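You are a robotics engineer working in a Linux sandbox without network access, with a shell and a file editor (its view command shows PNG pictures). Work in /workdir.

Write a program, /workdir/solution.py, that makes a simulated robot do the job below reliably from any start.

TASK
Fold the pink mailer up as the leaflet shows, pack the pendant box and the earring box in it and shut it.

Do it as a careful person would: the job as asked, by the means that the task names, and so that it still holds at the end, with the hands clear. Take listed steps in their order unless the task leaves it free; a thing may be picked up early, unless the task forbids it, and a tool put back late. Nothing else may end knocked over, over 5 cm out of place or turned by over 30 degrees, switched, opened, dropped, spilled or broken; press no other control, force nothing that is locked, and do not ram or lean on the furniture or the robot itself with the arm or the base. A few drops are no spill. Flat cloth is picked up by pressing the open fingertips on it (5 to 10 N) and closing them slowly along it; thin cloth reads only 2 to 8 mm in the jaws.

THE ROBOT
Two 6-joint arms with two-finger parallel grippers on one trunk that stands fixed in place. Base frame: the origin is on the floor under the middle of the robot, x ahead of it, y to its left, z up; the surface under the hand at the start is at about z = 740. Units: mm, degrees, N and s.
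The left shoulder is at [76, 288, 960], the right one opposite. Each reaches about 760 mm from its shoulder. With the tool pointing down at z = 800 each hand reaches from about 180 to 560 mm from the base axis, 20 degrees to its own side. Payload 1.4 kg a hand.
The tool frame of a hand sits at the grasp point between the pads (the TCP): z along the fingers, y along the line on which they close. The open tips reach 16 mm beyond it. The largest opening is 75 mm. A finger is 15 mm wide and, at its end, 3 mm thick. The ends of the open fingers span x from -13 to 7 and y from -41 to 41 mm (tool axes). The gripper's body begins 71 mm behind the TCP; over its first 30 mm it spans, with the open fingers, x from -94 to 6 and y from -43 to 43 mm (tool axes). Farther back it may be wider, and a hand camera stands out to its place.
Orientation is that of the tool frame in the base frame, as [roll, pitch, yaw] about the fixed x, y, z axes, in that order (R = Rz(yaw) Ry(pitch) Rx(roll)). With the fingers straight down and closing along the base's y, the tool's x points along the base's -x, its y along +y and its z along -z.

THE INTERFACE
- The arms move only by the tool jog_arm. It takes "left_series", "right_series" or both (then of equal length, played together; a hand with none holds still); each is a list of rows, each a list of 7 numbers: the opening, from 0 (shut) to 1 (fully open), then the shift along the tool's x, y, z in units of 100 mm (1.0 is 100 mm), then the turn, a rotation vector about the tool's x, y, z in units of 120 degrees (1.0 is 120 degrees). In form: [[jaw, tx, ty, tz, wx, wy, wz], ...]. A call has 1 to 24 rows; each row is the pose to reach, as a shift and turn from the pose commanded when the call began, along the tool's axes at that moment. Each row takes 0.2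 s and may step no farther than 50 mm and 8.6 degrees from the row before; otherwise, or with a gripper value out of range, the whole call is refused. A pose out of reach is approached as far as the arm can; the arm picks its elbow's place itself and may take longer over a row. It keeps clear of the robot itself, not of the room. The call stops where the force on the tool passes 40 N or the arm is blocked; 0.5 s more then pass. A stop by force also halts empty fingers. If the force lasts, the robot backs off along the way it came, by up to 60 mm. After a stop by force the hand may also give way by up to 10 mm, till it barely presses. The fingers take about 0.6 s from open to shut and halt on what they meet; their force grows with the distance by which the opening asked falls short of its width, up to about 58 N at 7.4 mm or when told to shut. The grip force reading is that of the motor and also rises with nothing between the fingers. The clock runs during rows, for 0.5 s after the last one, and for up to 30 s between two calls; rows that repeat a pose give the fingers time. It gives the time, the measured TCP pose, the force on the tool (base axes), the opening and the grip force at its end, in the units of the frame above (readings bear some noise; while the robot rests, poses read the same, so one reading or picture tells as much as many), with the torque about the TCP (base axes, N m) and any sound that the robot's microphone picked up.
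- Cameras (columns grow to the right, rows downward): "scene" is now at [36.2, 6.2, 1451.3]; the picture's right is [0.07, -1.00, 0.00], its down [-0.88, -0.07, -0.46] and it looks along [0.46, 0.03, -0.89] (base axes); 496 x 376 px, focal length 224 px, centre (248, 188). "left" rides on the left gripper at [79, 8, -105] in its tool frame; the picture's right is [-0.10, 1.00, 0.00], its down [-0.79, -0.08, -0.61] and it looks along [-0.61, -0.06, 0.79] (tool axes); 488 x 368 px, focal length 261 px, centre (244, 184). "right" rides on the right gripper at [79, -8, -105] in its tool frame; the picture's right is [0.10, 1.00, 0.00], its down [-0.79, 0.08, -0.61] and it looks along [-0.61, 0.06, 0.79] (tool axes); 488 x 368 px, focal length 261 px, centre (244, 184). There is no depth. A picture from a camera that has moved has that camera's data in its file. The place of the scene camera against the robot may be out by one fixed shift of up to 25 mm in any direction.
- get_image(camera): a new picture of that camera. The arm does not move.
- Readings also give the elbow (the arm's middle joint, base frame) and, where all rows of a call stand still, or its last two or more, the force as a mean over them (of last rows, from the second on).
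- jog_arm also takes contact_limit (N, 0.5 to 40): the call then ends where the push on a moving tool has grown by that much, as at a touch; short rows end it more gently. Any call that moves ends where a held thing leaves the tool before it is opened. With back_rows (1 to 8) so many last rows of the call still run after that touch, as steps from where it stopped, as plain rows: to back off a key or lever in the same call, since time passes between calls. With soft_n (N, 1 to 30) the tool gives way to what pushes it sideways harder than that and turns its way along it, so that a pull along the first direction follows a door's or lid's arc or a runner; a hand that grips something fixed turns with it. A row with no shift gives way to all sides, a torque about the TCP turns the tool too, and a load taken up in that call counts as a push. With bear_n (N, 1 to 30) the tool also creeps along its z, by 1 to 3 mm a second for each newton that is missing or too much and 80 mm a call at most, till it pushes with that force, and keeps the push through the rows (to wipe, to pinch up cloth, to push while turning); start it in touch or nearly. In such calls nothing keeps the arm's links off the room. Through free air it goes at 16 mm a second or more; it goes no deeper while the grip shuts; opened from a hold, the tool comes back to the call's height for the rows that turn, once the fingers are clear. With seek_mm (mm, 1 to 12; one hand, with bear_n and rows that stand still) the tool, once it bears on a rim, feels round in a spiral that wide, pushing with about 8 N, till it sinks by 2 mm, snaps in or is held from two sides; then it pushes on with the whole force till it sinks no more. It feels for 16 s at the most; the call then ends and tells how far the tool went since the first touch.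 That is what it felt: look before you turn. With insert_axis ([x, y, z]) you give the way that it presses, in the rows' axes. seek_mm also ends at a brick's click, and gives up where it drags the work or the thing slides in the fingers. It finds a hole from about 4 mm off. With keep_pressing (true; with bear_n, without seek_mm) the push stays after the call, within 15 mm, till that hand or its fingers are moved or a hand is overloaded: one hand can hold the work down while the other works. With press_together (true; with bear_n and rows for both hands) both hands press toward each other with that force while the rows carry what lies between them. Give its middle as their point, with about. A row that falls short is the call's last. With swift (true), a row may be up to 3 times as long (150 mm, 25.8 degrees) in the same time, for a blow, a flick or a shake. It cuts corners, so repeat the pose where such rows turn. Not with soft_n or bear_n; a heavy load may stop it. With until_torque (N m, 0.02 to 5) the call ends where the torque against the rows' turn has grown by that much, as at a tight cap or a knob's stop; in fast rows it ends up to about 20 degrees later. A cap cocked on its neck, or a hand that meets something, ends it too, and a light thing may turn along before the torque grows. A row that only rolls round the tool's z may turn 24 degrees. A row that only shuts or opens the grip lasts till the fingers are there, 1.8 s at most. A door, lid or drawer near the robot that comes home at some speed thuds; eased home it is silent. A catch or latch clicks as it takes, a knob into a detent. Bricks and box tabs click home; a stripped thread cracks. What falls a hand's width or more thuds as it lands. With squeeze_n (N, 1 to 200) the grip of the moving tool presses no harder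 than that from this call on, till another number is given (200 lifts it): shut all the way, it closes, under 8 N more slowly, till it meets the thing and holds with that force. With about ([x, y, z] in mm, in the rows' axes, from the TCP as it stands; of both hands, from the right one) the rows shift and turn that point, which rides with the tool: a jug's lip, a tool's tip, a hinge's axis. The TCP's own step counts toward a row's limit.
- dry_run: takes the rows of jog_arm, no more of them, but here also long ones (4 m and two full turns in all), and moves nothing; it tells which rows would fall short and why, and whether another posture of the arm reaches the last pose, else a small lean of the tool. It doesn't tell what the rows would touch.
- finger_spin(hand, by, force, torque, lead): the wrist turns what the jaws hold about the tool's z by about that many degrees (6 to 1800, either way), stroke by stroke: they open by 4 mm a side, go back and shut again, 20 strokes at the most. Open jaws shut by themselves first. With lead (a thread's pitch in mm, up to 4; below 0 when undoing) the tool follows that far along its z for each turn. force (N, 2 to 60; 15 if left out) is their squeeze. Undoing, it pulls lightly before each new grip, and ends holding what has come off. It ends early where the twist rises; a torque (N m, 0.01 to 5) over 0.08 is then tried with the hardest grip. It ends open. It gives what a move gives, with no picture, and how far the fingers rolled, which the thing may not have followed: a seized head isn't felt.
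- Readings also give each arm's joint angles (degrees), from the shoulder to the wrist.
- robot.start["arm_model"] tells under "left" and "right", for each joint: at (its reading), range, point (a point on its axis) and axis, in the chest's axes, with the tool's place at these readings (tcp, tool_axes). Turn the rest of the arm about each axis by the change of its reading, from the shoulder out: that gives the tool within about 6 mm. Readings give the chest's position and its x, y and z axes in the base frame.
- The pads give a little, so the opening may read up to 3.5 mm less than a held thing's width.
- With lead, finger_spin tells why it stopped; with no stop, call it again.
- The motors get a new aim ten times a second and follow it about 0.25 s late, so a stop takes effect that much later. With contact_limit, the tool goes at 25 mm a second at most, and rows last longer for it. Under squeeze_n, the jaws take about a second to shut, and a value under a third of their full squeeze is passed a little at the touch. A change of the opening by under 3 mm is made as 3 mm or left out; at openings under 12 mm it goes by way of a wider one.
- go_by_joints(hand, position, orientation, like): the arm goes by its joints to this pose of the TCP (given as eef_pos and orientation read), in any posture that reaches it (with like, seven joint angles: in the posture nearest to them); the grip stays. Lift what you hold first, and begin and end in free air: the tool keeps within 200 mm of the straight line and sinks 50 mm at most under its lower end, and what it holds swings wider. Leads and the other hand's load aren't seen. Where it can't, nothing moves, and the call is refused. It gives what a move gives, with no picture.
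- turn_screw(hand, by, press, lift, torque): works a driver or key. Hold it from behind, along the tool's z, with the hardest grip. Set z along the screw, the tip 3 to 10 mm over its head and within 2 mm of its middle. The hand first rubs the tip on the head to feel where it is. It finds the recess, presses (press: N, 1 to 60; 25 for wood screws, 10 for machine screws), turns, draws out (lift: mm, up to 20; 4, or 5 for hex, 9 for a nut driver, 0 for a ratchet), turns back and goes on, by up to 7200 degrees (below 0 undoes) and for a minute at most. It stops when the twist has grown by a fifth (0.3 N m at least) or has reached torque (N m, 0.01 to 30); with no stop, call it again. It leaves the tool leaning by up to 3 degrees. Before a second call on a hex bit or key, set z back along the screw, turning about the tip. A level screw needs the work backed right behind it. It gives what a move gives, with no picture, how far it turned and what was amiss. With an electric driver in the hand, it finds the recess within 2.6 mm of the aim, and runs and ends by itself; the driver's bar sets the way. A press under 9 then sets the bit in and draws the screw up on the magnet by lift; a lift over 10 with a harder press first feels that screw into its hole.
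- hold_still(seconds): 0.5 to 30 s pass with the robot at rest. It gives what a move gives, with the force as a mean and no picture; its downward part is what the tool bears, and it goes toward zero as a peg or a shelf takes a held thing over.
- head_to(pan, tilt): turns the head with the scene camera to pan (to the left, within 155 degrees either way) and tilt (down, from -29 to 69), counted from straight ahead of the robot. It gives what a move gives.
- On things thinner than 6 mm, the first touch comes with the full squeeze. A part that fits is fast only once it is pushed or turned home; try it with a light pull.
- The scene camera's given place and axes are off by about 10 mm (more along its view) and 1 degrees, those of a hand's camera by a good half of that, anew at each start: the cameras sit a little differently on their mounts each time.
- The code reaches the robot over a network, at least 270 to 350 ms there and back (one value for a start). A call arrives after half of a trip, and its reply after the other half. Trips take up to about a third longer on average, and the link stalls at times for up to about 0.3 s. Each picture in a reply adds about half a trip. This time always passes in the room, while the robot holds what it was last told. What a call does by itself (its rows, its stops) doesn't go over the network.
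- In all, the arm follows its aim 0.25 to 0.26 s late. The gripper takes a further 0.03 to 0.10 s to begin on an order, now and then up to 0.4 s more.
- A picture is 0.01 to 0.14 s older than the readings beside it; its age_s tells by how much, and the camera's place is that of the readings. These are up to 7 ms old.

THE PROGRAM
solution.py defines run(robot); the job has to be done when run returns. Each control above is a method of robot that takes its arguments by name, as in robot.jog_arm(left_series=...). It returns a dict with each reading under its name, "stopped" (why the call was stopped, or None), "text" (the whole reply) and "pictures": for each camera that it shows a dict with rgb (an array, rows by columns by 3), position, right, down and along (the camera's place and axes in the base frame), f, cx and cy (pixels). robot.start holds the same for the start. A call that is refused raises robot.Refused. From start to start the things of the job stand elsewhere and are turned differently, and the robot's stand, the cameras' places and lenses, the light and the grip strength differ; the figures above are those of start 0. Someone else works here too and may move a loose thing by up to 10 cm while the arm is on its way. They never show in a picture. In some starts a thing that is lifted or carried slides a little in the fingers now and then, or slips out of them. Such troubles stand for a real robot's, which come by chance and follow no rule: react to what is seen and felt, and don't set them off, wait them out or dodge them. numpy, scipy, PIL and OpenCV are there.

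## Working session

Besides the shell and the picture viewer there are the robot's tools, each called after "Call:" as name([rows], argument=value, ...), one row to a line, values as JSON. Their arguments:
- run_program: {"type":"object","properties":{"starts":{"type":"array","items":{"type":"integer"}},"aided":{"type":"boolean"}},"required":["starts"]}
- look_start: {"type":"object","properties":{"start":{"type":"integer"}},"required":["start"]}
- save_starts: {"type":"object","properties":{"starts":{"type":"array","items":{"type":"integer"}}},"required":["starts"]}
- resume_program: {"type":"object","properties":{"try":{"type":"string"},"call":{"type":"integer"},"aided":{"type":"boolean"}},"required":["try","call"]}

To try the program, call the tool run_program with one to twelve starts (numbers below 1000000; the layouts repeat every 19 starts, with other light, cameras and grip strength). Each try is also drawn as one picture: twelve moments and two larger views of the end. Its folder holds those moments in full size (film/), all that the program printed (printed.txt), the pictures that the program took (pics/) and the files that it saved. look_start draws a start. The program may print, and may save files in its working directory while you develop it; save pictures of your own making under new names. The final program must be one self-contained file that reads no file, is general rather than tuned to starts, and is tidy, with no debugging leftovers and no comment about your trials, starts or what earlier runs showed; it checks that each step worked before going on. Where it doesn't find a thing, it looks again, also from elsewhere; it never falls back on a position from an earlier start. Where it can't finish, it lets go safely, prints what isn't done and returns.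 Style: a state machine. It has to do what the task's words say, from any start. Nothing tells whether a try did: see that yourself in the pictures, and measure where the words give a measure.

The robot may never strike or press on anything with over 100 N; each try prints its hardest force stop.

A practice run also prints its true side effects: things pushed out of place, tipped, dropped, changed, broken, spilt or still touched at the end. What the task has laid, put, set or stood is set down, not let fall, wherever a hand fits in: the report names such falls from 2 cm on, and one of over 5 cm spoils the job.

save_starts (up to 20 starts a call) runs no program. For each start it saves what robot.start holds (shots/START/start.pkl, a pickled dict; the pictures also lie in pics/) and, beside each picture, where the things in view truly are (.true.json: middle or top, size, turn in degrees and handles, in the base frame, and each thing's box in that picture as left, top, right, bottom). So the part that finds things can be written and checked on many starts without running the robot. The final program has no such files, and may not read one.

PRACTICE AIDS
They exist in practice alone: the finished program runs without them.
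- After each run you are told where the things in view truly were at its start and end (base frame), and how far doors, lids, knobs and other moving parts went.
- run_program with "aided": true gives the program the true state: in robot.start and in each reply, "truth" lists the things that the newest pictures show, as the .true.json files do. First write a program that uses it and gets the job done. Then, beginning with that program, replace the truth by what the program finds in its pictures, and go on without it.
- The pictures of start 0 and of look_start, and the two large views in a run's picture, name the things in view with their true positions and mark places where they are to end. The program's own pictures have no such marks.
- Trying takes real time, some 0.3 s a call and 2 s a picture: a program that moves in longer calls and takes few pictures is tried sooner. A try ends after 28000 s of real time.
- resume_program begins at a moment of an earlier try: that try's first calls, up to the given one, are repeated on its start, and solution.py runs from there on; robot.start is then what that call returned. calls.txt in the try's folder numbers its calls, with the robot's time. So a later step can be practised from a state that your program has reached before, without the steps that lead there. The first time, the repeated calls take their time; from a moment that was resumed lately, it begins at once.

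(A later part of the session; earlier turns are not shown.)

```bash
cd /workdir; cat src/a_geom.py src/b_arm.py src/c_mailer.py
```

```text
"""Folds the pink mailer, packs the pendant box and the earring box in it, and shuts it.

Units are mm, degrees and N. "World" is the robot's base frame. The mailer's own frame has its
origin on the table under the middle of the base, X toward the lid, Y to the left and Z up.
"""
import itertools
from dataclasses import dataclass, field, replace

import cv2
import numpy as np
from scipy.ndimage import gaussian_filter1d
from scipy.optimize import least_squares
from scipy.spatial.transform import Rotation

TABLE = 740.0
EX, EY, EZ = np.eye(3)
SIDE = {"left": 1, "right": -1}
OTHER = {"left": "right", "right": "left"}


class Trouble(Exception):
    """A step did not go as planned; the state machine looks again and decides anew."""


# ---------------------------------------------------------------- geometry

def sin(deg):
    return np.sin(np.radians(deg))


def cos(deg):
    return np.cos(np.radians(deg))


def atan2(y, x):
    return np.degrees(np.arctan2(y, x))


def wrap(deg):
    return (deg + 180) % 360 - 180


def norm(v):
    return np.linalg.norm(v, axis=-1)


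def dot(a, b):
    return np.sum(a * b, axis=-1)


def vec(x, y, z):
    return np.stack(np.broadcast_arrays(x, y, z), axis=-1).astype(float)


def turn(rotvec):
    return Rotation.from_rotvec(np.array(rotvec, float), degrees=True).as_matrix()


def rotvec(matrix):
    return Rotation.from_matrix(matrix).as_rotvec(degrees=True)


def heading(deg):
    return vec(cos(deg), sin(deg), 0)


def tool(camera, lean=0, toward=0):
    """Orientation of a hand that points down with its camera on the side `camera` (an azimuth),
    after its wrist has leant over by `lean` toward the azimuth `toward`."""
    return turn(lean * heading(toward + 90)) @ turn((camera - 180) * EZ) @ np.diag([-1.0, 1, -1])


def line(a, b, step):
    a, b = np.asarray(a, float), np.asarray(b, float)
    return np.linspace(a, b, int(norm(b - a) / step) + 2)


def sheet(corner, along, across, step):
    """Points that cover a parallelogram."""
    return (line(corner, corner + along, step)[:, None] + line(0 * across, across, step)).reshape(-1, 3)


def balls(points, radius=0.0):
    return np.c_[points, np.full(len(points), radius)]


# ---------------------------------------------------------------- the arms

JOINT_LOW = np.array([-148.0, -88, 22, -88, 2, -118])
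JOINT_HIGH = np.array([173.0, 118, 175, 88, 178, 118])
UPPER_ARM, FOREARM, ELBOW_BEND, WRIST_LINK = 264.0, 252.24, 13.755, 73.95
WRIST = np.array([-44.0, 0, -166.3])             # wrist centre in the tool frame
TIP = np.array([-2.0, 0, 16])                    # midway between the fingertips, in the tool frame
OPEN = 75.0
STIFFNESS = np.radians([80, 80, 80, 10, 10, 10])  # N m per degree of lag
PLAY = np.array([.15, .42, .35, .28, .25, .28])  # lag that friction leaves in each joint
FLEX = np.array([.07, .07, .07, .8, .8, .8])     # degrees per N m that the motors do not read
LINK_MASS = np.array([1.3, .9, .45, .4, .55])
ROOM_SIDE = 660.0                                # the arms keep within this of the robot's middle
PIVOT = np.array([400.0, 0, TABLE])


class Chain:
    """Nominal forward kinematics of an arm, for one posture or an array of them."""

    def __init__(self, hand, q):
        s = SIDE[hand]
        q = np.moveaxis(np.asarray(q, float), -1, 0)
        out = heading(-s * q[0])
        across = np.cross(EZ, out)

        def link(angle):
            return out * sin(angle)[..., None] + EZ * cos(angle)[..., None]

        self.root = np.array([60, 300.0 * s, 960]) + 0 * out
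        self.shoulder = self.root + 20 * out
        self.elbow = self.shoulder + UPPER_ARM * link(q[1])
        self.knuckle = self.elbow + FOREARM * link(q[1] + q[2] - ELBOW_BEND)
        last = link(q[1] + q[2] + q[3])
        self.wrist = self.knuckle + WRIST_LINK * last
        self.swing = np.cross(last, across)
        swing, roll = (s * (q[4] - 90))[..., None], (-s * q[5])[..., None]
        y, z = across * cos(swing) - last * sin(swing), last * cos(swing) + across * sin(swing)
        self.axes = np.stack([y * sin(roll) - self.swing * cos(roll), y * cos(roll) + self.swing * sin(roll), z], -1)
        self.tcp = self.wrist - self.axes @ WRIST
        self.joint_axes = np.stack([-s * EZ + 0 * out, across, across, across, s * self.swing, -s * z], -2)
        self.joint_places = np.stack([self.root, self.shoulder, self.elbow, self.knuckle, self.wrist, self.wrist], -2)

    def torques(self, point, force):
        """Joint torques with which `point` pushes with `force`."""
        lever = (point[..., None, :] - self.joint_places) / 1000
        return dot(np.cross(self.joint_axes, lever), np.asarray(force, float)[..., None, :])

    def weight(self):
        """Joint torques that the arm's own weight exerts."""
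        z = self.axes[..., 2]
        centres = [(self.shoulder + self.elbow) / 2, (self.elbow + self.knuckle) / 2, (self.knuckle + self.wrist) / 2,
                   self.wrist + 30 * z, self.wrist + 90 * z + 10 * self.axes[..., 0]]
        return sum(self.torques(c, -9.81 * m * EZ) * (np.arange(6) <= k + 1)
                   for k, (c, m) in enumerate(zip(centres, LINK_MASS)))


def inverse(hand, tcp, axes):
    """Nominal joint angles for TCP poses. Out of reach, the elbow comes out below its range."""
    s = SIDE[hand]
    wrist = tcp + axes @ WRIST - [60, 300.0 * s, 960]
    azimuth = atan2(wrist[..., 1], wrist[..., 0])
    out = heading(azimuth)
    across, z = np.cross(EZ, out), axes[..., 2]
    last = z - across * dot(z, across)[..., None]
    last = last / norm(last)[..., None]
    swing = atan2(dot(z, across), dot(z, last))
    y = across * cos(swing)[..., None] - last * sin(swing)[..., None]
    roll = atan2(dot(axes[..., 0], y), dot(axes[..., 1], y))
    knuckle = wrist - WRIST_LINK * last - 20 * out
    a, b = dot(knuckle, out), knuckle[..., 2]
    c = (a * a + b * b - UPPER_ARM ** 2 - FOREARM ** 2) / (2 * UPPER_ARM * FOREARM)
    bend = np.degrees(np.arccos(np.clip(c, -1, 1))) - 100 * np.maximum(c - 1, 0)
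    shoulder = atan2(a, b) - atan2(FOREARM * sin(bend), UPPER_ARM + FOREARM * cos(bend))
    elbow = bend + ELBOW_BEND
    pitch = wrap(atan2(dot(last, out), last[..., 2]) - shoulder - elbow)
    return np.stack([-s * azimuth, shoulder, elbow, pitch, 90 + s * swing, -s * roll], -1)


def joint_margin(q):
    return np.minimum(q - JOINT_LOW, JOINT_HIGH - q).min(-1)


def hand_distance(points, opening):
    """Distances of points, given in the tool frame, from the fingers and from the rest of the hand."""
    x, y, z = points[..., 0], np.abs(points[..., 1]), points[..., 2]
    depth, gap = 16 - z, y - opening / 2
    fingers = np.maximum.reduce([-depth, depth - 90, x - 6, (-6.5 - depth - x) * .707, -gap,
                                 (gap - 1.5 - .29 * depth) * .96])
    body = np.maximum.reduce([z + 71, -101 - z, x - 6, -94 - x, y - np.maximum(45, opening / 2 + 27)])
    neck = np.maximum.reduce([z + 101, -190 - z, np.hypot(x + 44, y) - 32])
    camera = np.sqrt((x - np.clip(x, -14, 81)) ** 2 + y ** 2 + (z + 108) ** 2) - 5 - 18 * (x > 55)
    return fingers, np.minimum.reduce([body, neck, camera])


def hand_balls(opening):
    """Balls that outline a hand, in the tool frame."""
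    points = [sheet(vec(-94, -max(45, opening / 2 + 27), z), 100 * EX, 2 * max(45, opening / 2 + 27) * EY, 25)
              for z in (-71, -101)]
    for s, depth in itertools.product((1, -1), (0, 20, 40, 60, 85)):
        y = s * (opening / 2 + 1.5 + .29 * depth)
        points.append(line([5.5, y, 16 - depth], [-6.5 - depth, y, 16 - depth], 25))
    return np.r_[balls(np.concatenate(points)), [[81, 0, -108, 23], [30, 0, -108, 6], [-44, 0, -130, 32]]]


def link_balls(chain):
    """Balls that outline an arm from its shoulder to its wrist."""
    places = [chain.wrist, chain.wrist - 55 * chain.swing, chain.knuckle]
    places += [chain.knuckle + (chain.elbow - chain.knuckle) * t for t in (.2, .4, .6, .8, 1)]
    places += [chain.elbow + (chain.shoulder - chain.elbow) * t for t in (.25, .5)]
    places = np.stack(places, -2)
    return np.concatenate([places, np.full(places.shape[:-1] + (1,), 38.0)], -1)


class Arm:
    """One arm: what its motors read, what it was last told, and how its true pose differs.

    `errors` holds the joints' offsets (0:6), the shift and turn of the camera on its mount (6:12),
    those of the whole arm (12:18), and how much more than FLEX the big and small joints sag (18:20).
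    """

    def __init__(self, hand, start):
        self.hand, self.errors = hand, np.zeros(20)
        self.read(start)
        chain, picture = Chain(hand, self.q), start["pictures"][hand]
        axes = Rotation.from_matrix(np.column_stack([picture[k] for k in ("right", "down", "along")])).as_matrix()
        self.mount = chain.axes.T @ (picture["position"] - chain.tcp), chain.axes.T @ axes
        self.jaw, self.drift = min(self.opening, OPEN), np.zeros(6)
        self.halt()

    def read(self, reply):
        axes = Rotation.from_euler("xyz", reply[self.hand + "_orientation"], degrees=True).as_matrix()
        self.q = inverse(self.hand, np.array(reply[self.hand + "_eef_pos"], float), axes)
        self.opening = reply[self.hand + "_opening"]

    def halt(self):
        """After a stop, the robot's command is where the arm stands."""
        self.command, self.target = self.q.copy(), self.q.copy()
        self.trim, self.push = np.zeros(6), np.zeros(6)

    def sag(self, q, errors):
        return errors[:6] + FLEX * (1 + np.repeat(errors[18:], 3)) * Chain(self.hand, q).weight()

    def frame(self, q, errors=None):
        """True place and axes of the tool at the readings q."""
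        errors = self.errors if errors is None else errors
        chain, tilt = Chain(self.hand, q + self.sag(q, errors)), turn(errors[15:18])
        return PIVOT + (chain.tcp - PIVOT) @ tilt.T + errors[12:15], tilt @ chain.axes

    def tip(self, q=None):
        tcp, axes = self.frame(self.q if q is None else q)
        return tcp + axes @ TIP, axes

    def camera(self, q, errors=None):
        errors = self.errors if errors is None else errors
        tcp, axes = self.frame(q, errors)
        return tcp + axes @ (self.mount[0] + errors[6:9]), axes @ turn(errors[9:12]) @ self.mount[1]

    def posture(self, tip, axes):
        """The readings at which the fingertips truly have this pose."""
        tilt = turn(self.errors[15:18])
        q = inverse(self.hand, PIVOT + (tip - axes @ TIP - PIVOT - self.errors[12:15]) @ tilt, tilt.T @ axes)
        return q - self.sag(q - self.errors[:6], self.errors)

    def outline(self, q, opening):
        """Balls that outline the hand and the arm in one posture."""
        (tcp, axes), hand = self.frame(q), hand_balls(opening)
        return np.r_[np.c_[tcp + hand[:, :3] @ axes.T, hand[:, 3]], link_balls(Chain(self.hand, q))]

    def clearance(self, postures, opening, obstacles):
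        """For each posture, how far the fingers and the rest of the arm keep from the obstacle balls."""
        tcp, axes = self.frame(postures)
        fingers, rest = hand_distance((obstacles[:, :3] - tcp[:, None]) @ axes, np.reshape(opening, (-1, 1)))
        links = link_balls(Chain(self.hand, postures))
        centres = links[..., :3]
        squares = dot(centres, centres)[..., None] - 2 * centres @ obstacles[:, :3].T
        arm = np.sqrt(np.abs(squares.min(1) + dot(obstacles[:, :3], obstacles[:, :3]))) - links[0, 0, 3]
        return (fingers - obstacles[:, 3]).min(1), (np.minimum(rest, arm) - obstacles[:, 3]).min(1)

    def headroom(self, postures, opening):
        """For each posture, how far the fingers and the rest of the arm keep from the table and the room's sides."""
        (tcp, axes), hand = self.frame(postures), hand_balls(opening)
        links = link_balls(Chain(self.hand, postures))
        centres = np.concatenate([tcp[:, None] + hand[:, :3] @ axes.transpose(0, 2, 1), links[..., :3]], 1)
        room = np.minimum(centres[..., 2] - TABLE, ROOM_SIDE - np.abs(centres[..., 1])) - np.r_[hand[:, 3], links[0, :, 3]]
        tips = np.r_[hand[:, 2] > -40, np.zeros(links.shape[1], bool)]
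        return room[:, tips].min(1), room[:, ~tips].min(1)


# ---------------------------------------------------------------- the mailer

CARD = 3.0
HALF_LENGTH, HALF_WIDTH, WALL = 54.0, 88.0, 63.2
EAR_HINGE, WING_HINGE, TOP_HINGE, INNER_HINGE, WALL_END = 84.7, 77.2, 151.0, 158.0, 219.2
LID_HINGE, TUCK_HINGE, TUCK_END = 117.2, 222.3, 281.0


@dataclass
class Panel:
    parent: str          # the panel it hangs on
    hinge: np.ndarray    # a point of its crease on the flat blank
    outward: np.ndarray  # the way it lies from that crease on the flat blank
    outline: np.ndarray  # its corners on the flat blank, anticlockwise

    def __post_init__(self):
        self.hinge, self.outward = vec(*self.hinge, CARD / 2), vec(*self.outward, 0)
        outline = np.array(self.outline, np.float32)
        self.outline = (outline if cv2.contourArea(outline, True) > 0 else outline[::-1]).astype(float)
        corner, size = outline.min(0), np.ptp(outline, axis=0)
        grid = sheet(vec(*corner, 0), size[0] * EX, size[1] * EY, 14)[:, :2]
        inside = [p for p in grid if cv2.pointPolygonTest(outline, tuple(p), True) > 5]
        rim = [line(a, b, 8)[1:] for a, b in zip(outline, np.roll(outline, -1, 0))]
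        points = np.concatenate(rim + [np.reshape(inside, (-1, 2))])
        self.points = vec(*points.T, CARD / 2)


def blank():
    """The panels of the flat mailer; each comes after the one it hangs on."""
    def both_halves(half):
        return half + [(x, -y) for x, y in half[::-1]]

    notch = [(-LID_HINGE + 10.7 * sin(a), 10.7 * cos(a)) for a in (0, 30, 60, 85)]
    rounding = [(259 + 22 * sin(a), 50.8 + 22 * cos(a)) for a in (0, 22.5, 45, 67.5, 90)]
    ear = [(57.4, EAR_HINGE), (115.2, EAR_HINGE), (113.6, 110.3), (99.3, 135), (61, 135), (57.4, 131.3)]
    wing = [(216, WING_HINGE), (197.3, 131.3), (164.3, 131.3), (150, 121.5), (139, 112), (130.5, 102), (125, 93),
            (121.5, 85), (120.3, WING_HINGE)]
    tab = [(48.4, WALL_END), (38, WALL_END), (38, 222), (19, 222), (19, WALL_END)]
    inner = [(51.4, INNER_HINGE)] + tab + [(-x, y) for x, y in tab[::-1]] + [(-51.4, INNER_HINGE)]
    panels = {
        "base": Panel("", (0, 0), (1, 0), both_halves([(-HALF_LENGTH, HALF_WIDTH), (HALF_LENGTH, HALF_WIDTH)])),
        "front wall": Panel("base", (-HALF_LENGTH, 0), (-1, 0),
                            both_halves([(-HALF_LENGTH, EAR_HINGE), (-LID_HINGE, EAR_HINGE)] + notch)),
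        "back wall": Panel("base", (HALF_LENGTH, 0), (1, 0),
                           both_halves([(HALF_LENGTH, EAR_HINGE), (LID_HINGE, EAR_HINGE)])),
        "lid": Panel("back wall", (LID_HINGE, 0), (1, 0),
                     both_halves([(LID_HINGE, WING_HINGE), (TUCK_HINGE, WING_HINGE)])),
        "tuck flap": Panel("lid", (TUCK_HINGE, 0), (1, 0), both_halves([(TUCK_HINGE, 72.8)] + rounding)),
    }
    for side, s in SIDE.items():
        def add(name, parent, hinge, outline):
            panels[f"{side} {name}"] = Panel(parent, (0, s * hinge), (0, s), np.array(outline) * [1, s])

        add("front ear", "front wall", EAR_HINGE, np.array(ear) * [-1, 1])
        add("back ear", "back wall", EAR_HINGE, ear)
        add("lid wing", "lid", WING_HINGE, wing)
        add("outer wall", "base", HALF_WIDTH,
            [(55.6, HALF_WIDTH), (55.6, TOP_HINGE), (-55.6, TOP_HINGE), (-55.6, HALF_WIDTH)])
        add("wall top", f"{side} outer wall", TOP_HINGE,
            [(55.6, TOP_HINGE), (55.6, INNER_HINGE), (-55.6, INNER_HINGE), (-55.6, TOP_HINGE)])
        add("inner wall", f"{side} wall top", INNER_HINGE, inner)
    return panels


PANELS = blank()
CREASES = [name for name in PANELS if name != "base"]


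@dataclass
class Mailer:
    """Where the mailer stands, and how far each of its creases is folded."""
    x: float
    y: float
    yaw: float
    folds: dict = field(default_factory=lambda: dict.fromkeys(CREASES, 0.0))

    @property
    def origin(self):
        return vec(self.x, self.y, TABLE)

    @property
    def axes(self):
        return turn(self.yaw * EZ)

    def world(self, points):
        return self.origin + np.asarray(points, float) @ self.axes.T

    def local(self, points):
        return (points - self.origin) @ self.axes

    def folded(self, folds):
        return replace(self, folds={**self.folds, **folds})

    def frames(self):
        """For each panel, the turn and shift that take it from the flat blank to the mailer's frame."""
        frames = {"base": (np.eye(3), np.zeros(3))}
        turns = turn([self.folds[name] * np.cross(PANELS[name].outward, EZ) for name in CREASES])
        for name, fold in zip(CREASES, turns):
            panel = PANELS[name]
            axes, shift = frames[panel.parent]
            frames[name] = axes @ fold, shift + axes @ (panel.hinge - fold @ panel.hinge)
        return frames

    def place(self, name, point):
        """Where a point of the flat blank, riding on that panel, is in the mailer's frame."""
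        axes, shift = self.frames()[name]
        return shift + np.asarray(point, float) @ axes.T

    def outline(self, names=PANELS):
        frames = self.frames()
        points = [frames[name][1] + PANELS[name].points @ frames[name][0].T for name in names]
        return balls(self.world(np.concatenate(points)), CARD / 2)
```

```bash
cd /workdir; cat src/e_motion.py src/f_strokes.py
```

```text
# ---------------------------------------------------------------- moving the arms

ROBOT_PLATE = balls(sheet(vec(100, -430, 880), 62 * EX, 860 * EY, 22), 14)
PARK = {hand: (vec(300, 400 * s, 960), tool(180 + 15 * s)) for hand, s in SIDE.items()}


@dataclass
class Aim:
    """A pose for a hand, in the mailer's frame."""
    place: np.ndarray          # where the working point is to be
    axes: np.ndarray
    jaw: float = 0.0           # opening in mm
    force: tuple = (0, 0, 0)   # what the working point is to push with
    point: tuple = (0, 0, 0)   # the working point, from midway between the tips, in the tool's axes

    def moved(self, shift, **changes):
        return replace(self, place=np.add(self.place, shift), **changes)

    def drawn_back(self, distance, **changes):
        return self.moved(-distance * self.axes[:, 2], **changes)

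    def tip(self, mailer):
        return mailer.world(self.place - self.axes @ self.point), mailer.axes @ self.axes


class Motion:
    """Moves the soft arms: each command leads its target by the friction and the load to be expected."""

    def __init__(self, robot):
        self.robot = robot
        self.arms = {hand: Arm(hand, robot.start) for hand in SIDE}
        self.mailer = None
        self.things = {}

    # -- commands

    def jog(self, series, **options):
        """Plays (joint command, opening) rows of equal number for one hand or both."""
        rows, last = {hand: [] for hand in series}, {hand: self.arms[hand].command for hand in series}
        for step in zip(*series.values()):
            ends = [Chain(hand, [last[hand], q]) for hand, (q, _) in zip(series, step)]
            parts = 1 + int(max(max(norm(c.tcp[1] - c.tcp[0]) / 45, norm(rotvec(c.axes[0].T @ c.axes[1])) / 8)
                                for c in ends))
            for hand, (q, jaw) in zip(series, step):
                rows[hand] += [(between, jaw) for between in np.linspace(last[hand], q, parts + 1)[1:]]
                last[hand] = q
        for first in range(0, len(rows[hand]), 24):
            arguments = {}
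            for hand in rows:
                arm, (commands, jaws) = self.arms[hand], zip(*rows[hand][first:first + 24])
                start, chain = Chain(hand, arm.command), Chain(hand, commands)
                arguments[hand + "_series"] = np.c_[np.clip(np.array(jaws) / OPEN, 0, 1),
                                                    (chain.tcp - start.tcp) @ start.axes / 100,
                                                    rotvec(start.axes.T @ chain.axes) / 120].tolist()
                arm.command, arm.jaw = commands[-1], jaws[-1]
            self.take(self.robot.jog_arm(**arguments, **options))

    def take(self, reply):
        for arm in self.arms.values():
            arm.read(reply)
        if reply["stopped"] or "short" in reply["text"]:
            for arm in self.arms.values():
                arm.halt()
            raise Trouble(f"an arm stopped: {reply['stopped'] or 'it fell short of its aim'}")

    def lead(self, hand, targets, jaws, pushes):
        arm, rows = self.arms[hand], []
        if (joint_margin(np.array(targets)) < np.minimum(1, joint_margin(arm.target) - .5)).any():
            raise Trouble(f"the {hand} hand cannot reach its aim")
        for q, jaw, push in zip(targets, jaws, pushes):
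            arm.drift = np.clip(arm.drift + (q - arm.target) / .1, -1, 1)
            arm.target, arm.push = q, push
            rows.append((q + PLAY * arm.drift + arm.trim + push * (1 / STIFFNESS + FLEX), jaw))
        return rows

    def move(self, step=12, least=1, **aims):
        """Takes one hand or both through their aims in straight lines, `step` mm a row."""
        series = {hand: [] for hand in aims}
        for ends in zip(*aims.values()):
            legs = [(self.arms[hand].tip(self.arms[hand].target), aim.tip(self.mailer))
                    for hand, aim in zip(aims, ends)]
            count = max(least, *(int(max(norm(b[0] - a[0]), 3 * norm(rotvec(a[1].T @ b[1]))) / step) + 1
                                 for a, b in legs))
            share = np.linspace(0, 1, count + 1)[1:, None]
            for hand, aim, (a, b) in zip(aims, ends, legs):
                arm = self.arms[hand]
                targets = arm.posture(a[0] + share * (b[0] - a[0]), a[1] @ turn(share * rotvec(a[1].T @ b[1])))
                chain = Chain(hand, targets[-1])
                push = chain.torques(chain.tcp + chain.axes @ (TIP + aim.point), self.mailer.axes @ aim.force)
                series[hand] += self.lead(hand, targets, arm.jaw + share[:, 0] * (aim.jaw - arm.jaw),
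                                          arm.push + share * (push - arm.push))
                arm.jaw = aim.jaw
        self.jog(series)

    def grip(self, hand, jaw, squeeze=200):
        self.jog({hand: [(self.arms[hand].command, jaw)]}, squeeze_n=squeeze)
        return self.arms[hand].opening

    def settle(self, hand, within=1.2):
        """In free air, trims away what friction has left between the target and the readings."""
        arm = self.arms[hand]
        for _ in range(4):
            if norm(arm.tip()[0] - arm.tip(arm.target)[0]) < within:
                return
            miss = arm.target - arm.q
            off = np.abs(miss) > .08
            arm.drift = np.where(off, np.clip(arm.drift + 1.2 * np.sign(miss), -1, 1), arm.drift)
            arm.trim = arm.trim + .7 * miss * off
            self.jog({hand: self.lead(hand, [arm.target], [arm.jaw], [arm.push])})

    def where(self, hand, point=(0, 0, 0)):
        """Where a working point of the hand has got to, in the mailer's frame."""
        tip, axes = self.arms[hand].tip()
        return self.mailer.local(tip + axes @ point)

    # -- free moves

    def posture(self, hand, aim):
        return self.arms[hand].posture(*aim.tip(self.mailer))

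    def obstacles(self, hand):
        other = self.arms[OTHER[hand]]
        around = [ROBOT_PLATE, other.outline(other.q, other.jaw) + [0, 0, 0, 15], *self.things.values()]
        return np.concatenate(around + ([self.mailer.outline()] if self.mailer else []))

    def room(self, hand, postures, jaw, obstacles):
        arm = self.arms[hand]
        return np.min([*arm.clearance(postures, jaw, obstacles), *arm.headroom(postures, jaw)], axis=0)

    def route(self, hand, goal, jaw):
        """Postures between which the arm can go straight by its joints without touching anything."""
        arm, obstacles = self.arms[hand], self.obstacles(hand)
        ends = np.array([arm.target, goal])
        at_ends = self.room(hand, ends, jaw, obstacles)
        chance = np.random.default_rng(0)

        def free(a, b):
            postures = np.linspace(a, b, int(np.abs(b - a).max() / 2.5) + 3)
            tips = arm.tip(postures)[0]
            needed = np.minimum(18, (at_ends[:, None] - 2 + .2 * norm(tips - arm.tip(ends)[0][:, None])).min(0))
            return all((self.room(hand, postures[k::4], jaw, obstacles) >= needed[k::4]).all() for k in (2, 0, 1))

        def ways_out(q):
            tip, axes = arm.tip(q)
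            shifts = [-b * axes[:, 2] + u * EZ for b, u in ((0, 60), (70, 0), (50, 70), (0, 140), (130, 40), (80, 160))]
            shifts += [50 * heading(way) + 100 * EZ for way in (0, 90, 180, 270)]
            postures = arm.posture(tip + np.array(shifts), axes)
            return [[]] + [[p] for p in postures[joint_margin(postures) > 3] if free(q, p)]

        if free(*ends):
            return [goal]
        park = arm.posture(*PARK[hand])
        pairs = sorted(itertools.product(enumerate(ways_out(ends[0])), enumerate(ways_out(goal))),
                       key=lambda pair: pair[0][0] + pair[1][0])
        for attempt in range(150):
            middle = [[], [park]][attempt] if attempt < 2 else [
                (ends.mean(0) + park) / 2 + chance.normal(size=6) * [20, 15, 20, 20, 25, 25]]
            if middle and joint_margin(middle[0]) < 3:
                continue
            for (_, out), (_, into) in pairs if attempt < 2 else [pairs[chance.integers(len(pairs))]]:
                chain = [(out or [ends[0]])[0], *middle, (into or [goal])[0]]
                if all(free(a, b) for a, b in zip(chain, chain[1:])):
                    return out + middle + into + [goal]
        raise Trouble(f"the {hand} hand finds no free way")

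    def swing(self, hand, goal, jaw):
        """Takes an arm through free air to a posture."""
        arm = self.arms[hand]
        if joint_margin(goal) < 1:
            raise Trouble(f"the {hand} hand cannot reach its aim")
        targets, last = [], arm.target
        for q in self.route(hand, goal, max(jaw, arm.jaw)):
            share = np.linspace(0, 1, int(np.abs(q - last).max() / 5) + 3)[1:, None]
            targets += list(last + (q - last) * (share + share ** 2 * (3 - 2 * share)) / 2)
            last = q
        arm.trim = np.zeros(6)
        self.jog({hand: self.lead(hand, targets, np.linspace(arm.jaw, jaw, len(targets)), np.zeros((len(targets), 6)))})

    def travel(self, hand, aim):
        self.swing(hand, self.posture(hand, aim), aim.jaw)

    def park(self, hand):
        self.swing(hand, self.arms[hand].posture(*PARK[hand]), self.arms[hand].jaw)


# ---------------------------------------------------------------- planning strokes

LEANS = [(0, 0)] + list(itertools.product((12, 24, 36, 46, 55), range(0, 360, 30)))
POSES = np.array([tool(camera, *lean) for camera in range(0, 360, 15) for lean in LEANS])
LEVEL_POSES = np.array([tool(camera, lean, camera) for camera in range(0, 360, 15) for lean in range(-30, 40, 10)])
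ELASTIC = 13.0       # a crease springs back fully from this angle


def corner(axes, way):
    """The point of the shut fingertips that leads when they move that way."""
    lead = np.clip(np.einsum("...i,...ij->...j", way, axes) / .15, -1, 1)
    return vec(1.75 + 6.25 * lead[..., 0], 2 * lead[..., 1], 0)


def lacking(have, need):
    """Cost of having less room than is wanted."""
    return 10 * (np.maximum(need - have, 0) / need) ** 2 + 20 * np.maximum(-have, 0) / need


@dataclass
class Mark:
    """One moment of a stroke: how the mailer stands, where the fingertip is and how it pushes."""
    mailer: Mailer
    place: np.ndarray
    way: np.ndarray
    force: float = 0.0
    gap: float = 0.0     # how far the fingers keep from the card
    slack: float = 8.0   # how far the tip may stay short of its place because the finger's flank touches first

    def ahead(self, gap=10):
        return replace(self, place=self.place - gap * self.way, force=0, gap=gap)


class Strokes(Motion):
    """Chooses how to hold a hand so that only its fingertips touch the card, and does the basic strokes."""

    def postures(self, hand, places, axes, points=(0, 0, 0)):
        tips = places - np.einsum("...ij,...j->...i", axes, np.asarray(points, float))
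        return self.arms[hand].posture(self.mailer.world(tips), self.mailer.axes @ axes)

    def cost(self, hand, postures, jaw, card, untouched=None, others=None):
        """How cramped each posture is, among the card, the other things and the balls `others`."""
        arm = self.arms[hand]
        cost = 3 * lacking(joint_margin(postures), 16) + lacking(arm.headroom(postures, jaw)[1], 20)
        cost += lacking(np.min(arm.clearance(postures, jaw, np.concatenate([ROBOT_PLATE, *self.things.values()])), 0), 30)
        cost += lacking(arm.clearance(postures, jaw, card)[1], 18)
        if untouched is not None and len(untouched):
            cost += lacking(arm.clearance(postures, jaw, untouched)[0], 8)
        if others is not None:
            cost += lacking(np.min(arm.clearance(postures, jaw, others), 0) - 25, 40)
        return cost

    def standing(self, mailer, but=()):
        """The card that stands clear of the table."""
        card = mailer.outline([name for name in PANELS if name not in but] + ["base"])
        return card[card[:, 2] > TABLE + 2 * CARD]

    def best(self, hand, options, touched=(), others=None, bias=0):
        """Of several lists of aims, the one that leaves the most room."""
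        costs = np.zeros(len(options)) + bias
        for aims in zip(*options):
            postures = self.postures(hand, *(np.array([getattr(a, k) for a in aims]) for k in ("place", "axes", "point")))
            able = joint_margin(postures) > 3
            costs[~able] = np.inf
            if able.any():
                costs[able] += self.cost(hand, postures[able], aims[0].jaw, self.mailer.outline(),
                                         self.standing(self.mailer, touched), others)
        if costs.min() > 150:
            raise Trouble(f"the {hand} hand has no room for its stroke")
        self.note(hand, costs.min(), options[costs.argmin()])
        return options[costs.argmin()]

    def plan(self, hand, marks, touched, others=None, poses=POSES):
        """Aims with which the shut fingers push the touched panels through the marks."""
        arm, steps = self.arms[hand], []
        for mark in marks:
            points = corner(poses, mark.way)
            able = joint_margin(self.postures(hand, mark.place, poses, points)) > 4
            axes, points, back = poses[able], points[able], np.full(able.sum(), 40.0)
            pushed = mark.mailer.outline(touched)
            for _ in range(7):
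                postures = self.postures(hand, mark.place - back[:, None] * mark.way, axes, points)
                back = np.clip(back - arm.clearance(postures, 0, pushed)[0] + .7 * mark.gap, 0, 40)
            postures = self.postures(hand, mark.place - back[:, None] * mark.way, axes, points)
            cost = self.cost(hand, postures, 0, mark.mailer.outline(), self.standing(mark.mailer, touched), others)
            cost += (back / mark.slack) ** 2 + 1e3 * (joint_margin(postures) < 3)
            steps.append((cost, postures, axes, points, back))
        if min(len(step[0]) for step in steps) == 0:
            raise Trouble(f"the {hand} hand cannot reach the {touched[0]}")
        total, links = steps[0][0], []
        for before, after in zip(steps, steps[1:]):
            change = after[1][:, None] - before[1]
            ways = total + dot(change, change) / 500
            links.append(ways.argmin(1))
            total = ways.min(1) + after[0]
        if total.min() > 150:
            raise Trouble(f"the {hand} hand has no room at the {touched[0]}")
        chosen = [total.argmin()]
        for link in links[::-1]:
            chosen.insert(0, link[chosen[0]])
        aims = [Aim(mark.place - back[k] * mark.way, axes[k], 0, mark.force * mark.way, points[k])
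                for mark, (_, _, axes, points, back), k in zip(marks, steps, chosen)]
        self.note(hand, np.array([s[0][k] for s, k in zip(steps, chosen)]), aims, [s[4][k] for s, k in zip(steps, chosen)])
        return aims

    def swept(self, hand, aims):
        return np.concatenate([self.arms[hand].outline(self.posture(hand, aim), aim.jaw) for aim in aims])

    def mark_on(self, name, angle, point, moment, panel=None):
        """The mark for pushing from outside on a point of the flat blank, with the crease `name` at that angle."""
        mailer = self.mailer.folded({name: angle})
        axes, shift = mailer.frames()[panel or name]
        radius = (vec(*point, 0) - PANELS[name].hinge) @ PANELS[name].outward
        bent = np.clip((angle - self.mailer.folds[name]) / ELASTIC, 0, 1)
        return Mark(mailer, shift + axes @ vec(*point, 0), axes[:, 2], bent * moment / radius)

    # -- holding the card down

    def holding(self, hand, places, card, others):
        """An aim that sets both open fingertips on the card, clear of the given card and of the other arm."""
        options = [[Aim(vec(*place, CARD), axes, 70, point=corner(axes, -EZ) * EX)]
                   for place in places for axes in LEVEL_POSES]
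        postures = np.array([self.posture(hand, aim) for aim, in options])
        bias = self.cost(hand, postures, 70, card, card)
        return self.best(hand, options, others=others, bias=bias)[0]

    def hold(self, hand, aim, force=22):
        self.travel(hand, aim.moved(25 * EZ))
        self.move(**{hand: [aim.moved(3 * EZ)]})
        self.settle(hand, 2)
        self.move(least=2, **{hand: [replace(aim, force=-f * EZ) for f in (3, force / 2, force)]})
        return aim

    def let_go(self, hand, aim):
        self.move(least=2, **{hand: [replace(aim, force=-3 * EZ), aim.moved(25 * EZ)]})

    # -- lifting a flat panel by its edge

    def hook(self, hand, edges, azimuth, angle=30, press=20, squeeze=7):
        """One fingertip pins the card behind a crease while the other draws the panel's edge up."""
        out, axis, half = heading(azimuth), heading(azimuth + 90), 37.0

        def aim(edge, axes, swing=0, width=half, force=0, share=1, jaw=None):
            way = np.sign(axes[:, 1] @ out)
            pin = corner(axes, -EZ) * EX - way * width * EY
            point = pin + way * width * (1 - share) * EY
            axes = turn(-swing * axis) @ axes
            place = vec(*edge, CARD) - 2 * half * out + axes @ (point - pin)
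            return Aim(place, axes, 2 * width if jaw is None else jaw, -force * EZ, point)

        starts = [(edge, turn(2.4 * axis) @ turn(tilt * out) @ tool(azimuth + side), abs(tilt))
                  for edge in edges for tilt in range(-30, 31, 10) for side in (90, -90)]
        options = [[aim(edge, axes), aim(edge, axes, angle)] for edge, axes, _ in starts]
        chosen = self.best(hand, options, bias=[(t / 15) ** 2 for *_, t in starts])
        start = next(s[:2] for s, option in zip(starts, options) if option is chosen)
        feeler = aim(*start, -2, share=-1).moved(2.6 * EZ)
        self.travel(hand, feeler.moved(7 * out + 30 * EZ))
        self.move(**{hand: [feeler.moved(7 * out + 3 * EZ)]})
        self.settle(hand)
        self.move(least=3, **{hand: [feeler.moved(7 * out, force=-2.5 * EZ), feeler.moved(-3 * out, force=-2.5 * (EZ + out))]})
        self.show(hand)
        shift = (self.where(hand, feeler.point) - feeler.place) * [1, 1, 0]
        self.move(least=2, **{hand: [aim(*start, force=f, share=s).moved(shift) for f, s in ((press / 2, .2), (press, .6))]})
        width = min(half, (self.grip(hand, 0, squeeze) or 70) / 2)
        self.show(hand)
        self.move(step=24, **{hand: [aim(*start, swing, width, press, 1, 0).moved(shift) for swing in (0, angle)]})
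        self.look_held(hand)
        self.grip(hand, OPEN)
        self.move(**{hand: [aim(*start, .6 * angle).moved(shift), aim(*start, .5 * angle).moved(shift + 45 * EZ)]})

    def scoop(self, name, edge, depth, slope, axes):
        """Aims that slip one finger under a panel's raised edge, tilt the panel to `slope` and close on it."""
        panel, jaw = PANELS[name], 24
        edge, out = vec(*edge, 0), panel.outward
        lower = corner(axes, -EZ) * EX - np.sign(axes[2, 1]) * jaw / 2 * EY
        held = self.mailer.folded({name: slope}).place(name, edge - depth * out + CARD / 2 * EZ)
        aim = Aim(edge + 8 * out + 5 * EZ, axes, jaw, point=lower)
        return [aim, aim.moved(-22 * out, force=-out), replace(aim, place=held, force=EZ - out),
                Aim(held, axes, CARD + 2, EZ - out, lower * EX)]

    def pinch(self, hand, aims, squeeze=14):
        """Follows the aims with open fingers and shuts them on the card."""
        self.travel(hand, aims[0].drawn_back(12).moved(12 * EZ))
        self.move(**{hand: aims[:1]})
        self.settle(hand)
        self.move(step=4, **{hand: aims[1:]})
        opening = self.grip(hand, 0, squeeze)
        self.look_held(hand)
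        return opening

    def riding(self, aim, name, before, after):
        """Where an aim that rides on a panel comes to when the folds change."""
        (a, p), (b, q) = (self.mailer.folded(folds).frames()[name] for folds in (before, after))
        return replace(aim, place=b @ a.T @ (aim.place - p) + q, axes=b @ a.T @ aim.axes)

    # -- carrying the blank

    def carry(self, x, y, yaw, spot, clamp=5, press=3):
        """Clamps the blank between both hands, by an edge on either side, and slides it over the table."""
        start, goal = self.mailer, Mailer(x, y, yaw, self.mailer.folds)
        aims = {}
        for hand, s in SIDE.items():
            options = []
            for tilt in range(0, 45, 5):
                axes = turn(-tilt * EY) @ tool(180, 11, 90 * s)
                aim = Aim(vec(spot[0], s * (spot[1] + 1.5), 0), axes, point=(7.5 * min(1, tilt / 10), 0, 0))
                options.append([aim, self.carried(aim, goal)])
            aims[hand] = self.best(hand, options, PANELS, bias=np.arange(len(options)) * .3)[0]
            self.travel(hand, aims[hand].moved((0, 12 * s, 30)))

        def both(make):
            return {hand: make(aims[hand], s) for hand, s in SIDE.items()}

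        def along(aim, s):
            poses = np.linspace([start.x, start.y, start.yaw], [x, y, yaw], 9)[1:]
            path = [self.carried(replace(aim, force=(0, -s * clamp, -press)), Mailer(*pose)) for pose in poses]
            way = path[-1].place - aim.place
            return [replace(a, force=a.force + .9 * press * way / max(norm(way), 20)) for a in path]

        self.move(step=6, **both(lambda a, s: [a.moved(12 * s * EY, force=-press * EZ)]))
        self.move(step=3, least=4, **both(lambda a, s: [replace(a, force=(0, -s * f, -press)) for f in (3, clamp + 1)]))
        self.show(*SIDE)
        self.move(step=8, **both(along))
        self.mailer = goal
        self.show(*SIDE)
        self.move(step=8, least=3, **both(lambda a, s: [a.moved(12 * s * EY, force=-EZ), a.moved((0, 24 * s, 8)),
                                                        a.moved((0, 28 * s, 50))]))

    def carried(self, aim, goal):
        """Where an aim that rides with the mailer comes to when the mailer goes to `goal`."""
        spin = self.mailer.axes.T @ goal.axes
        return replace(aim, place=self.mailer.local(goal.world(aim.place)), axes=spin @ aim.axes, force=spin @ aim.force)
```

```bash
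cd /workdir; cat dev/harness.py dev/x3.py dev/mk.py dev/fake.py dev/o.sh
```

```text
import pickle, base64, builtins, time, traceback
np.set_printoptions(precision=1, suppress=True, linewidth=200)
_out = None
def print(*a):
    global _out
    _out = _out or open('out.txt', 'w')
    _out.write(' '.join(' '.join(str(x) for x in a).replace('[ ', '[').split()) + '\n'); _out.flush()
def short(n): return ''.join(w[0] for w in n.replace('lid wing', 'wing').replace('lid','Lid').split())
class Proxy:
    def __init__(s, robot, calls): s.r, s.n, s.start, s.Refused, s.last, s.log, s.job, s.truth = robot, calls, robot.start, robot.Refused, robot.start, [], None, robot.start.get('truth')
    def __getattr__(s, name):
        def call(**k):
            r = getattr(s.r, name)(**k); s.n += 1
            if name == 'get_image':
                s.truth = r.get('truth'); p = dict(r['pictures'][k['camera']]); p['rgb'] = cv2.imencode('.png', p['rgb'])[1]
                s.log.append((s.n, k['camera'], p, {h: (a.q, a.opening, a.errors) for h, a in s.job.arms.items()}, s.truth, s.job.mailer and (s.job.mailer.x, s.job.mailer.y, s.job.mailer.yaw, dict(s.job.mailer.folds))))
            elif name != 'dry_run':
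                s.last = r
                tx = [l for l in r['text'].split('\n') if l.split(':')[0] not in r and not l.startswith('stops so') and 'allow a turn' not in l and l.strip()]
                tx += [l for l in r['text'].split('\n') if 'short' in l]
                if tx or r['stopped'] or r.get('sound'): print('  TEXT', s.n, r['stopped'], r.get('sound'), tx)
            return r
        return call
def true_mailer(truth, old):
    T = {t['name'].replace('pink mailer ', ''): t for t in truth}
    m = (old or Mailer(400, 100, 0)).folded({k: t['now'] for k, t in T.items() if 'now' in t})
    A, Bw = [], []
    MID = {'front wall': (-85.4, 0), 'back wall': (85.6, 0), 'lid': (169.6, 0), 'tuck flap': (251.5, 0)}
    for h, s in SIDE.items(): MID.update({h + ' front ear': (-84.1, s * 108.7), h + ' back ear': (84.1, s * 108.7), h + ' outer wall': (0, s * 119.8), h + ' wall top': (0, s * 154.7), h + ' inner wall': (0, s * 189.1)})
    for k, t in T.items():
        if k == 'pink mailer': A += [np.zeros(3)]; Bw += [t['centre']]
        elif k in MID and all(n in T or n == 'base' for n in (PANELS[k].parent, PANELS[PANELS[k].parent].parent or 'base')): A += [m.place(k, (*MID[k], 1.5))]; Bw += [t['centre']]
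    if len(A) < 3: return m, T
    A, Bw = np.array(A)[:, :2], np.array(Bw)[:, :2]; a, b = A - A.mean(0), Bw - Bw.mean(0)
    yaw = atan2((a[:, 0] * b[:, 1] - a[:, 1] * b[:, 0]).sum(), (a * b).sum()); c = Bw.mean(0) - turn(yaw * EZ)[:2, :2] @ A.mean(0)
    return replace(m, x=c[0], y=c[1], yaw=yaw), T
def brief(m): return f'{m.x:.1f} {m.y:.1f} {m.yaw:.1f} ' + ' '.join(f'{short(k)}={v:.0f}' for k, v in m.folds.items() if abs(v) > 1.5)
class Dev:
    def peek(s, *cams, keep=True, tag=''):
        truth = []
        for c in cams or ('scene',): s.robot.get_image(camera=c); truth += s.robot.truth or []
        if not truth: return
        m, s.T = true_mailer(truth, s.mailer); p = s.T.get('pink mailer', {})
        print(f'#{s.robot.n} {tag} true', brief(m), f"tilt {p.get('tilt')} z {p['centre'][2]}" if p.get('tilt') else '')
        if not keep: s.mailer = m
        return m
    def show(s, *hands):
        for h in hands:
            a = s.arms[h]; M = s.mailer.axes; c = Chain(h, a.q); tau = (a.command - a.q - PLAY * a.drift - a.trim) * STIFFNESS; w = 1 / (PLAY * STIFFNESS)
            J = np.array([c.torques(c.tcp + c.axes @ TIP, e) for e in np.eye(3)]).T
            print(f'   {s.robot.n}', h[0], 'at', s.where(h), 'err', (a.tip()[0] - a.tip(a.target)[0]) @ M, 'load', np.linalg.lstsq(J * w[:, None], tau * w, rcond=None)[0] @ M, 'op', a.opening)
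    def mark(s, name):
        d = {k: v for k, v in s.__dict__.items() if k not in ('robot', 'arms', 'mailer')}
        d['_arms'] = {h: a.__dict__ for h, a in s.arms.items()}; d['_mailer'] = s.mailer and s.mailer.__dict__; d['_n'] = s.robot.n
        pickle.dump(d, open(f'mark_{name}.pkl', 'wb')); print(f'== mark {name} call {s.robot.n} t={s.robot.last["time"]:.0f}')
def launch(robot, cls, body):
    d = pickle.loads(base64.b64decode(STATE)) if STATE else None
    p = Proxy(robot, d['_n'] if d else 0)
    if d:
        job = cls.__new__(cls); job.robot = p; job.arms = {}
        for h, v in d.pop('_arms').items(): job.arms[h] = Arm.__new__(Arm); job.arms[h].__dict__.update(v)
        m = d.pop('_mailer'); job.mailer = m and Mailer(**m); job.__dict__.update(d)
    else: job = cls(p)
    p.job = job
    try: body(job)
    except Exception:
        print(traceback.format_exc()[-900:]); builtins.print('FAILED', traceback.format_exc()[-300:])
    finally: pickle.dump(p.log, open('log.pkl', 'wb'))
def describe(R):
    lean = np.degrees(np.arccos(np.clip(-R[2, 2], -1, 1))); toward = atan2(-R[1, 2], -R[0, 2]) % 360
    x = turn(-lean * heading(toward + 90)) @ R[:, 0]
    return f'c{atan2(x[1], x[0]) % 360:.0f} l{lean:.0f} t{toward:.0f}'
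class Dev2(Dev):
    def note(s, hand, cost, aims, back=()):
        print('  plan', hand[0], 'cost', np.round(cost, 1), [describe(a.axes) for a in aims], 'jm', np.round([joint_margin(s.posture(hand, a)) for a in aims]).astype(int), *(['back', np.round(back).astype(int)] if len(back) else [aims[0].place]))
    def look_held(s, h): s.show(h); s.peek(h, tag='held')
    def see(s, expect={}, cams=('scene',), tag=''):
        s.mailer = s.mailer.folded(expect); s.peek(*cams, keep=False, tag=tag)
    def begin(s):
        for h in SIDE: s.arms[h].errors = np.array(CAL[h]); s.arms[h].errors[14] -= 1.2 * SIDE[h]
        s.peek('scene', keep=False)
FAKE = False
L, Rr = 'left', 'right'
class X(Strokes, Dev2):
    def lift(s, h, wing, edge, wall, force, squeeze, places, skews, twists):
        k = SIDE[h]; options = []
        def folds(a): return {wing: 40, wall: a, **({'lid': 6 * min(1, a / 13)} if wall == 'back wall' else {})}
        def ride(aim, a, twist):
            r = s.riding(aim, wing, {wing: 40}, folds(a))
            return replace(r, jaw=0, axes=r.axes @ turn(twist * a / 90 * EY), force=force * s.mailer.folded(folds(a)).frames()[wing][0][:, 2])
        for skew, twist in itertools.product(skews, twists):
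            aims = s.scoop(wing, edge, 25, 40, tool(180, 50, 90 * k) @ turn(skew * EY))
            options.append(aims + [ride(aims[-1], a, twist) for a in (13, 30, 50, 70, 92)])
        aims = s.best(h, options, [wing])
        card = np.concatenate([s.standing(s.mailer.folded({wall: a})) for a in (60, 98)])
        hold = s.hold(OTHER[h], s.holding(OTHER[h], places, card, s.swept(h, aims[2::2])))
        s.pinch(h, aims[:4], squeeze)
        s.move(step=10, **{h: aims[4:7]}); s.show(h); s.peek(h, 'scene')
        s.move(step=10, **{h: aims[7:]}); s.show(h); s.peek(h, 'scene')
        rest = replace(aims[6], force=(0, 0, 0))
        s.move(**{h: [replace(aims[7], force=(0, 0, 0)), rest]}); s.move(least=3, **{h: [replace(rest, jaw=40), rest.drawn_back(50, jaw=40)]})
        s.let_go(OTHER[h], hold)
    def push(s, h, marks, aims, rest, more=()):
        s.travel(h, aims[0]); s.settle(h, 2.5)
        s.move(step=7, **{h: aims[1:]}); s.show(h); s.peek(h, 'scene', tag='held')
        for f in more:
            s.move(least=3, **{h: [replace(aims[-1], force=f * marks[-1].way)]}); s.show(h); s.peek(h, 'scene', tag=f'held {f}')
        s.move(step=14, **{h: [replace(a, force=(0, 0, 0)) for a in aims[-2:rest:-1]] + [aims[rest].moved(-8 * marks[rest].way, force=(0, 0, 0))]})
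def body(s):
    go = [not MARK]
    def stage(name):
        if not go[0]: go[0] = name == MARK; return False
        stage.last = name; return True
    if stage('p1'):
        s.begin(); s.carry(305, 240, 0, (78, 135)); s.see(); s.mark('p1')
    if stage('wing'):
        s.park(Rr)
        s.hook(L, [(180, 131.3)], 90); s.see({'left lid wing': 11}, (L, 'scene')); s.mark('wing')
    if stage('b1'):
        s.park(L); s.lift(L, 'left lid wing', (180, 131.3), 'back wall', 2, 5, [(x, y) for x in (-50, -35) for y in (-45, -20, 0)], (-35, -25, -15, -5), (30, 45, 60, 75)); s.see({'back wall': 48, 'left lid wing': 18}, (L, Rr, 'scene')); s.park(L); s.mark('b1')
    if stage('b2'):
        b = s.mailer.folds['back wall']; assert b > 25
        wall = lambda a: np.interp(a, [130, 160], [140, 500])
        marks = [s.mark_on('back wall', a, p, wall(a), 'lid') for a, p in ((b, (175, 68)), (b + 15, (170, 65)), (75, (150, 55)), (95, (125, 40)), (115, (108, 30)), (135, (108, 25)), (157, (108, 25)))]
        marks[0] = marks[0].ahead(); aims = s.plan(L, marks, ['lid', 'back wall', 'left lid wing', 'left back ear'])
        hold = s.hold(Rr, s.holding(Rr, [(0, -y) for y in (175, 185)], np.concatenate([s.standing(m.mailer) for m in marks]), s.swept(L, aims)))
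        s.push(L, marks, aims, 1, (12, 15)); s.mailer = s.mailer.folded({'back wall': 87}); s.park(L); s.let_go(Rr, hold); s.park(Rr); s.see(cams=('scene', L)); s.mark('b2')
    if stage('p2'):
        s.carry(420, 240, 0, (0, WALL_END)); s.see(); s.mark('p2')
    if stage('f1'):
        s.park(Rr)
        s.hook(L, [(-80, -135)], -90); s.see({'right front ear': 11}, (L, 'scene')); s.mark('f1')
    if stage('f2'):
        assert s.mailer.folds['right front ear'] > 6
        s.park(L); s.lift(Rr, 'right front ear', (-84, -135), 'front wall', 5, 10, [(x, y) for x in (-5, 5) for y in (45, 20, 0)], (-30, -15, 0), (-30, -45, -60, -75))
        s.see({'front wall': 45, 'right front ear': 18}, (L, Rr, 'scene')); s.park(L); s.park(Rr); s.mark('f2')
def run(robot): launch(robot, X, body)
"""mk.py experiment [run mark]: builds solution.py; with a mark, for resuming."""
import sys,glob,base64,pickle,os
os.chdir('/workdir')
src=''.join(open(f).read() for f in sorted(glob.glob('src/[a-y]_*.py'))); state=''; mark=''
if len(sys.argv)>2:
    run=glob.glob(f'runs/{int(sys.argv[2]):03d}_*')[0]; mark=sys.argv[3]; b=open(f'{run}/mark_{mark}.pkl','rb').read(); state=base64.b64encode(b).decode(); print('resume',os.path.basename(run),'call',pickle.loads(b)['_n'])
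open('solution.py','w').write(src+f'STATE={state!r}\nMARK={mark!r}\n'+open('dev/c4.py').read()+open('dev/harness.py').read()+open(f'dev/{sys.argv[1]}.py').read())
import sys,pickle,json,os,runpy,types,numpy as np
sys.path.insert(0,'/workdir/dev')
from kin import *
class Fake:
    class Refused(Exception): pass
    def __init__(s,n):
        s.start=pickle.load(open(f'/workdir/shots/{n}/start.pkl','rb')); s.truth=[]
        for c in ('scene','left','right'): s.truth+=json.load(open(f'/workdir/shots/{n}/pics/000_{c}.true.json'))['things']
        s.start['truth']=s.truth; s.t=0; s.n=0; s.op={h:75 for h in SIDE}; s.P={}
    def reply(s,job):
        r=dict(s.start,time=s.t,stopped=None,text='')
        for h,a in job.arms.items():
            p,R=fk(h,a.target); r[h+'_eef_pos']=list(p); r[h+'_orientation']=list(Rot.from_matrix(R).as_euler('xyz',degrees=True)); r[h+'_opening']=max(a.jaw,getattr(job,'fake_hold',0))
        return r
    def jog_arm(s,**k):
        s.n+=1; s.t+=max(len(v) for n,v in k.items() if 'series' in n)*.2+.8
        return s.reply(sys._getframe(1).f_locals['s'].job)
    def hold_still(s,seconds): s.t+=seconds; return s.reply(sys._getframe(1).f_locals['s'].job)
    def get_image(s,camera): return dict(pictures=s.start['pictures'],truth=s.truth if s.n==0 and not s.resumed else None)
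if __name__=='__main__':
    os.chdir('/tmp'); f=Fake(int(sys.argv[1]) if len(sys.argv)>1 else 4); m=types.ModuleType('sol'); sys.modules['sol']=m
    exec(compile(open('/workdir/solution.py').read(),'solution.py','exec'),m.__dict__); f.resumed=bool(m.STATE); m.FAKE=True; m.run(f); print('fake end',f.n,'calls',round(f.t),'s')
#!/bin/bash
cd /workdir; R=$(ls -d runs/* | sort -V | tail -1); cat $R/out.txt | grep -E "${1:-.}" | cut -c1-${2:-170}
```

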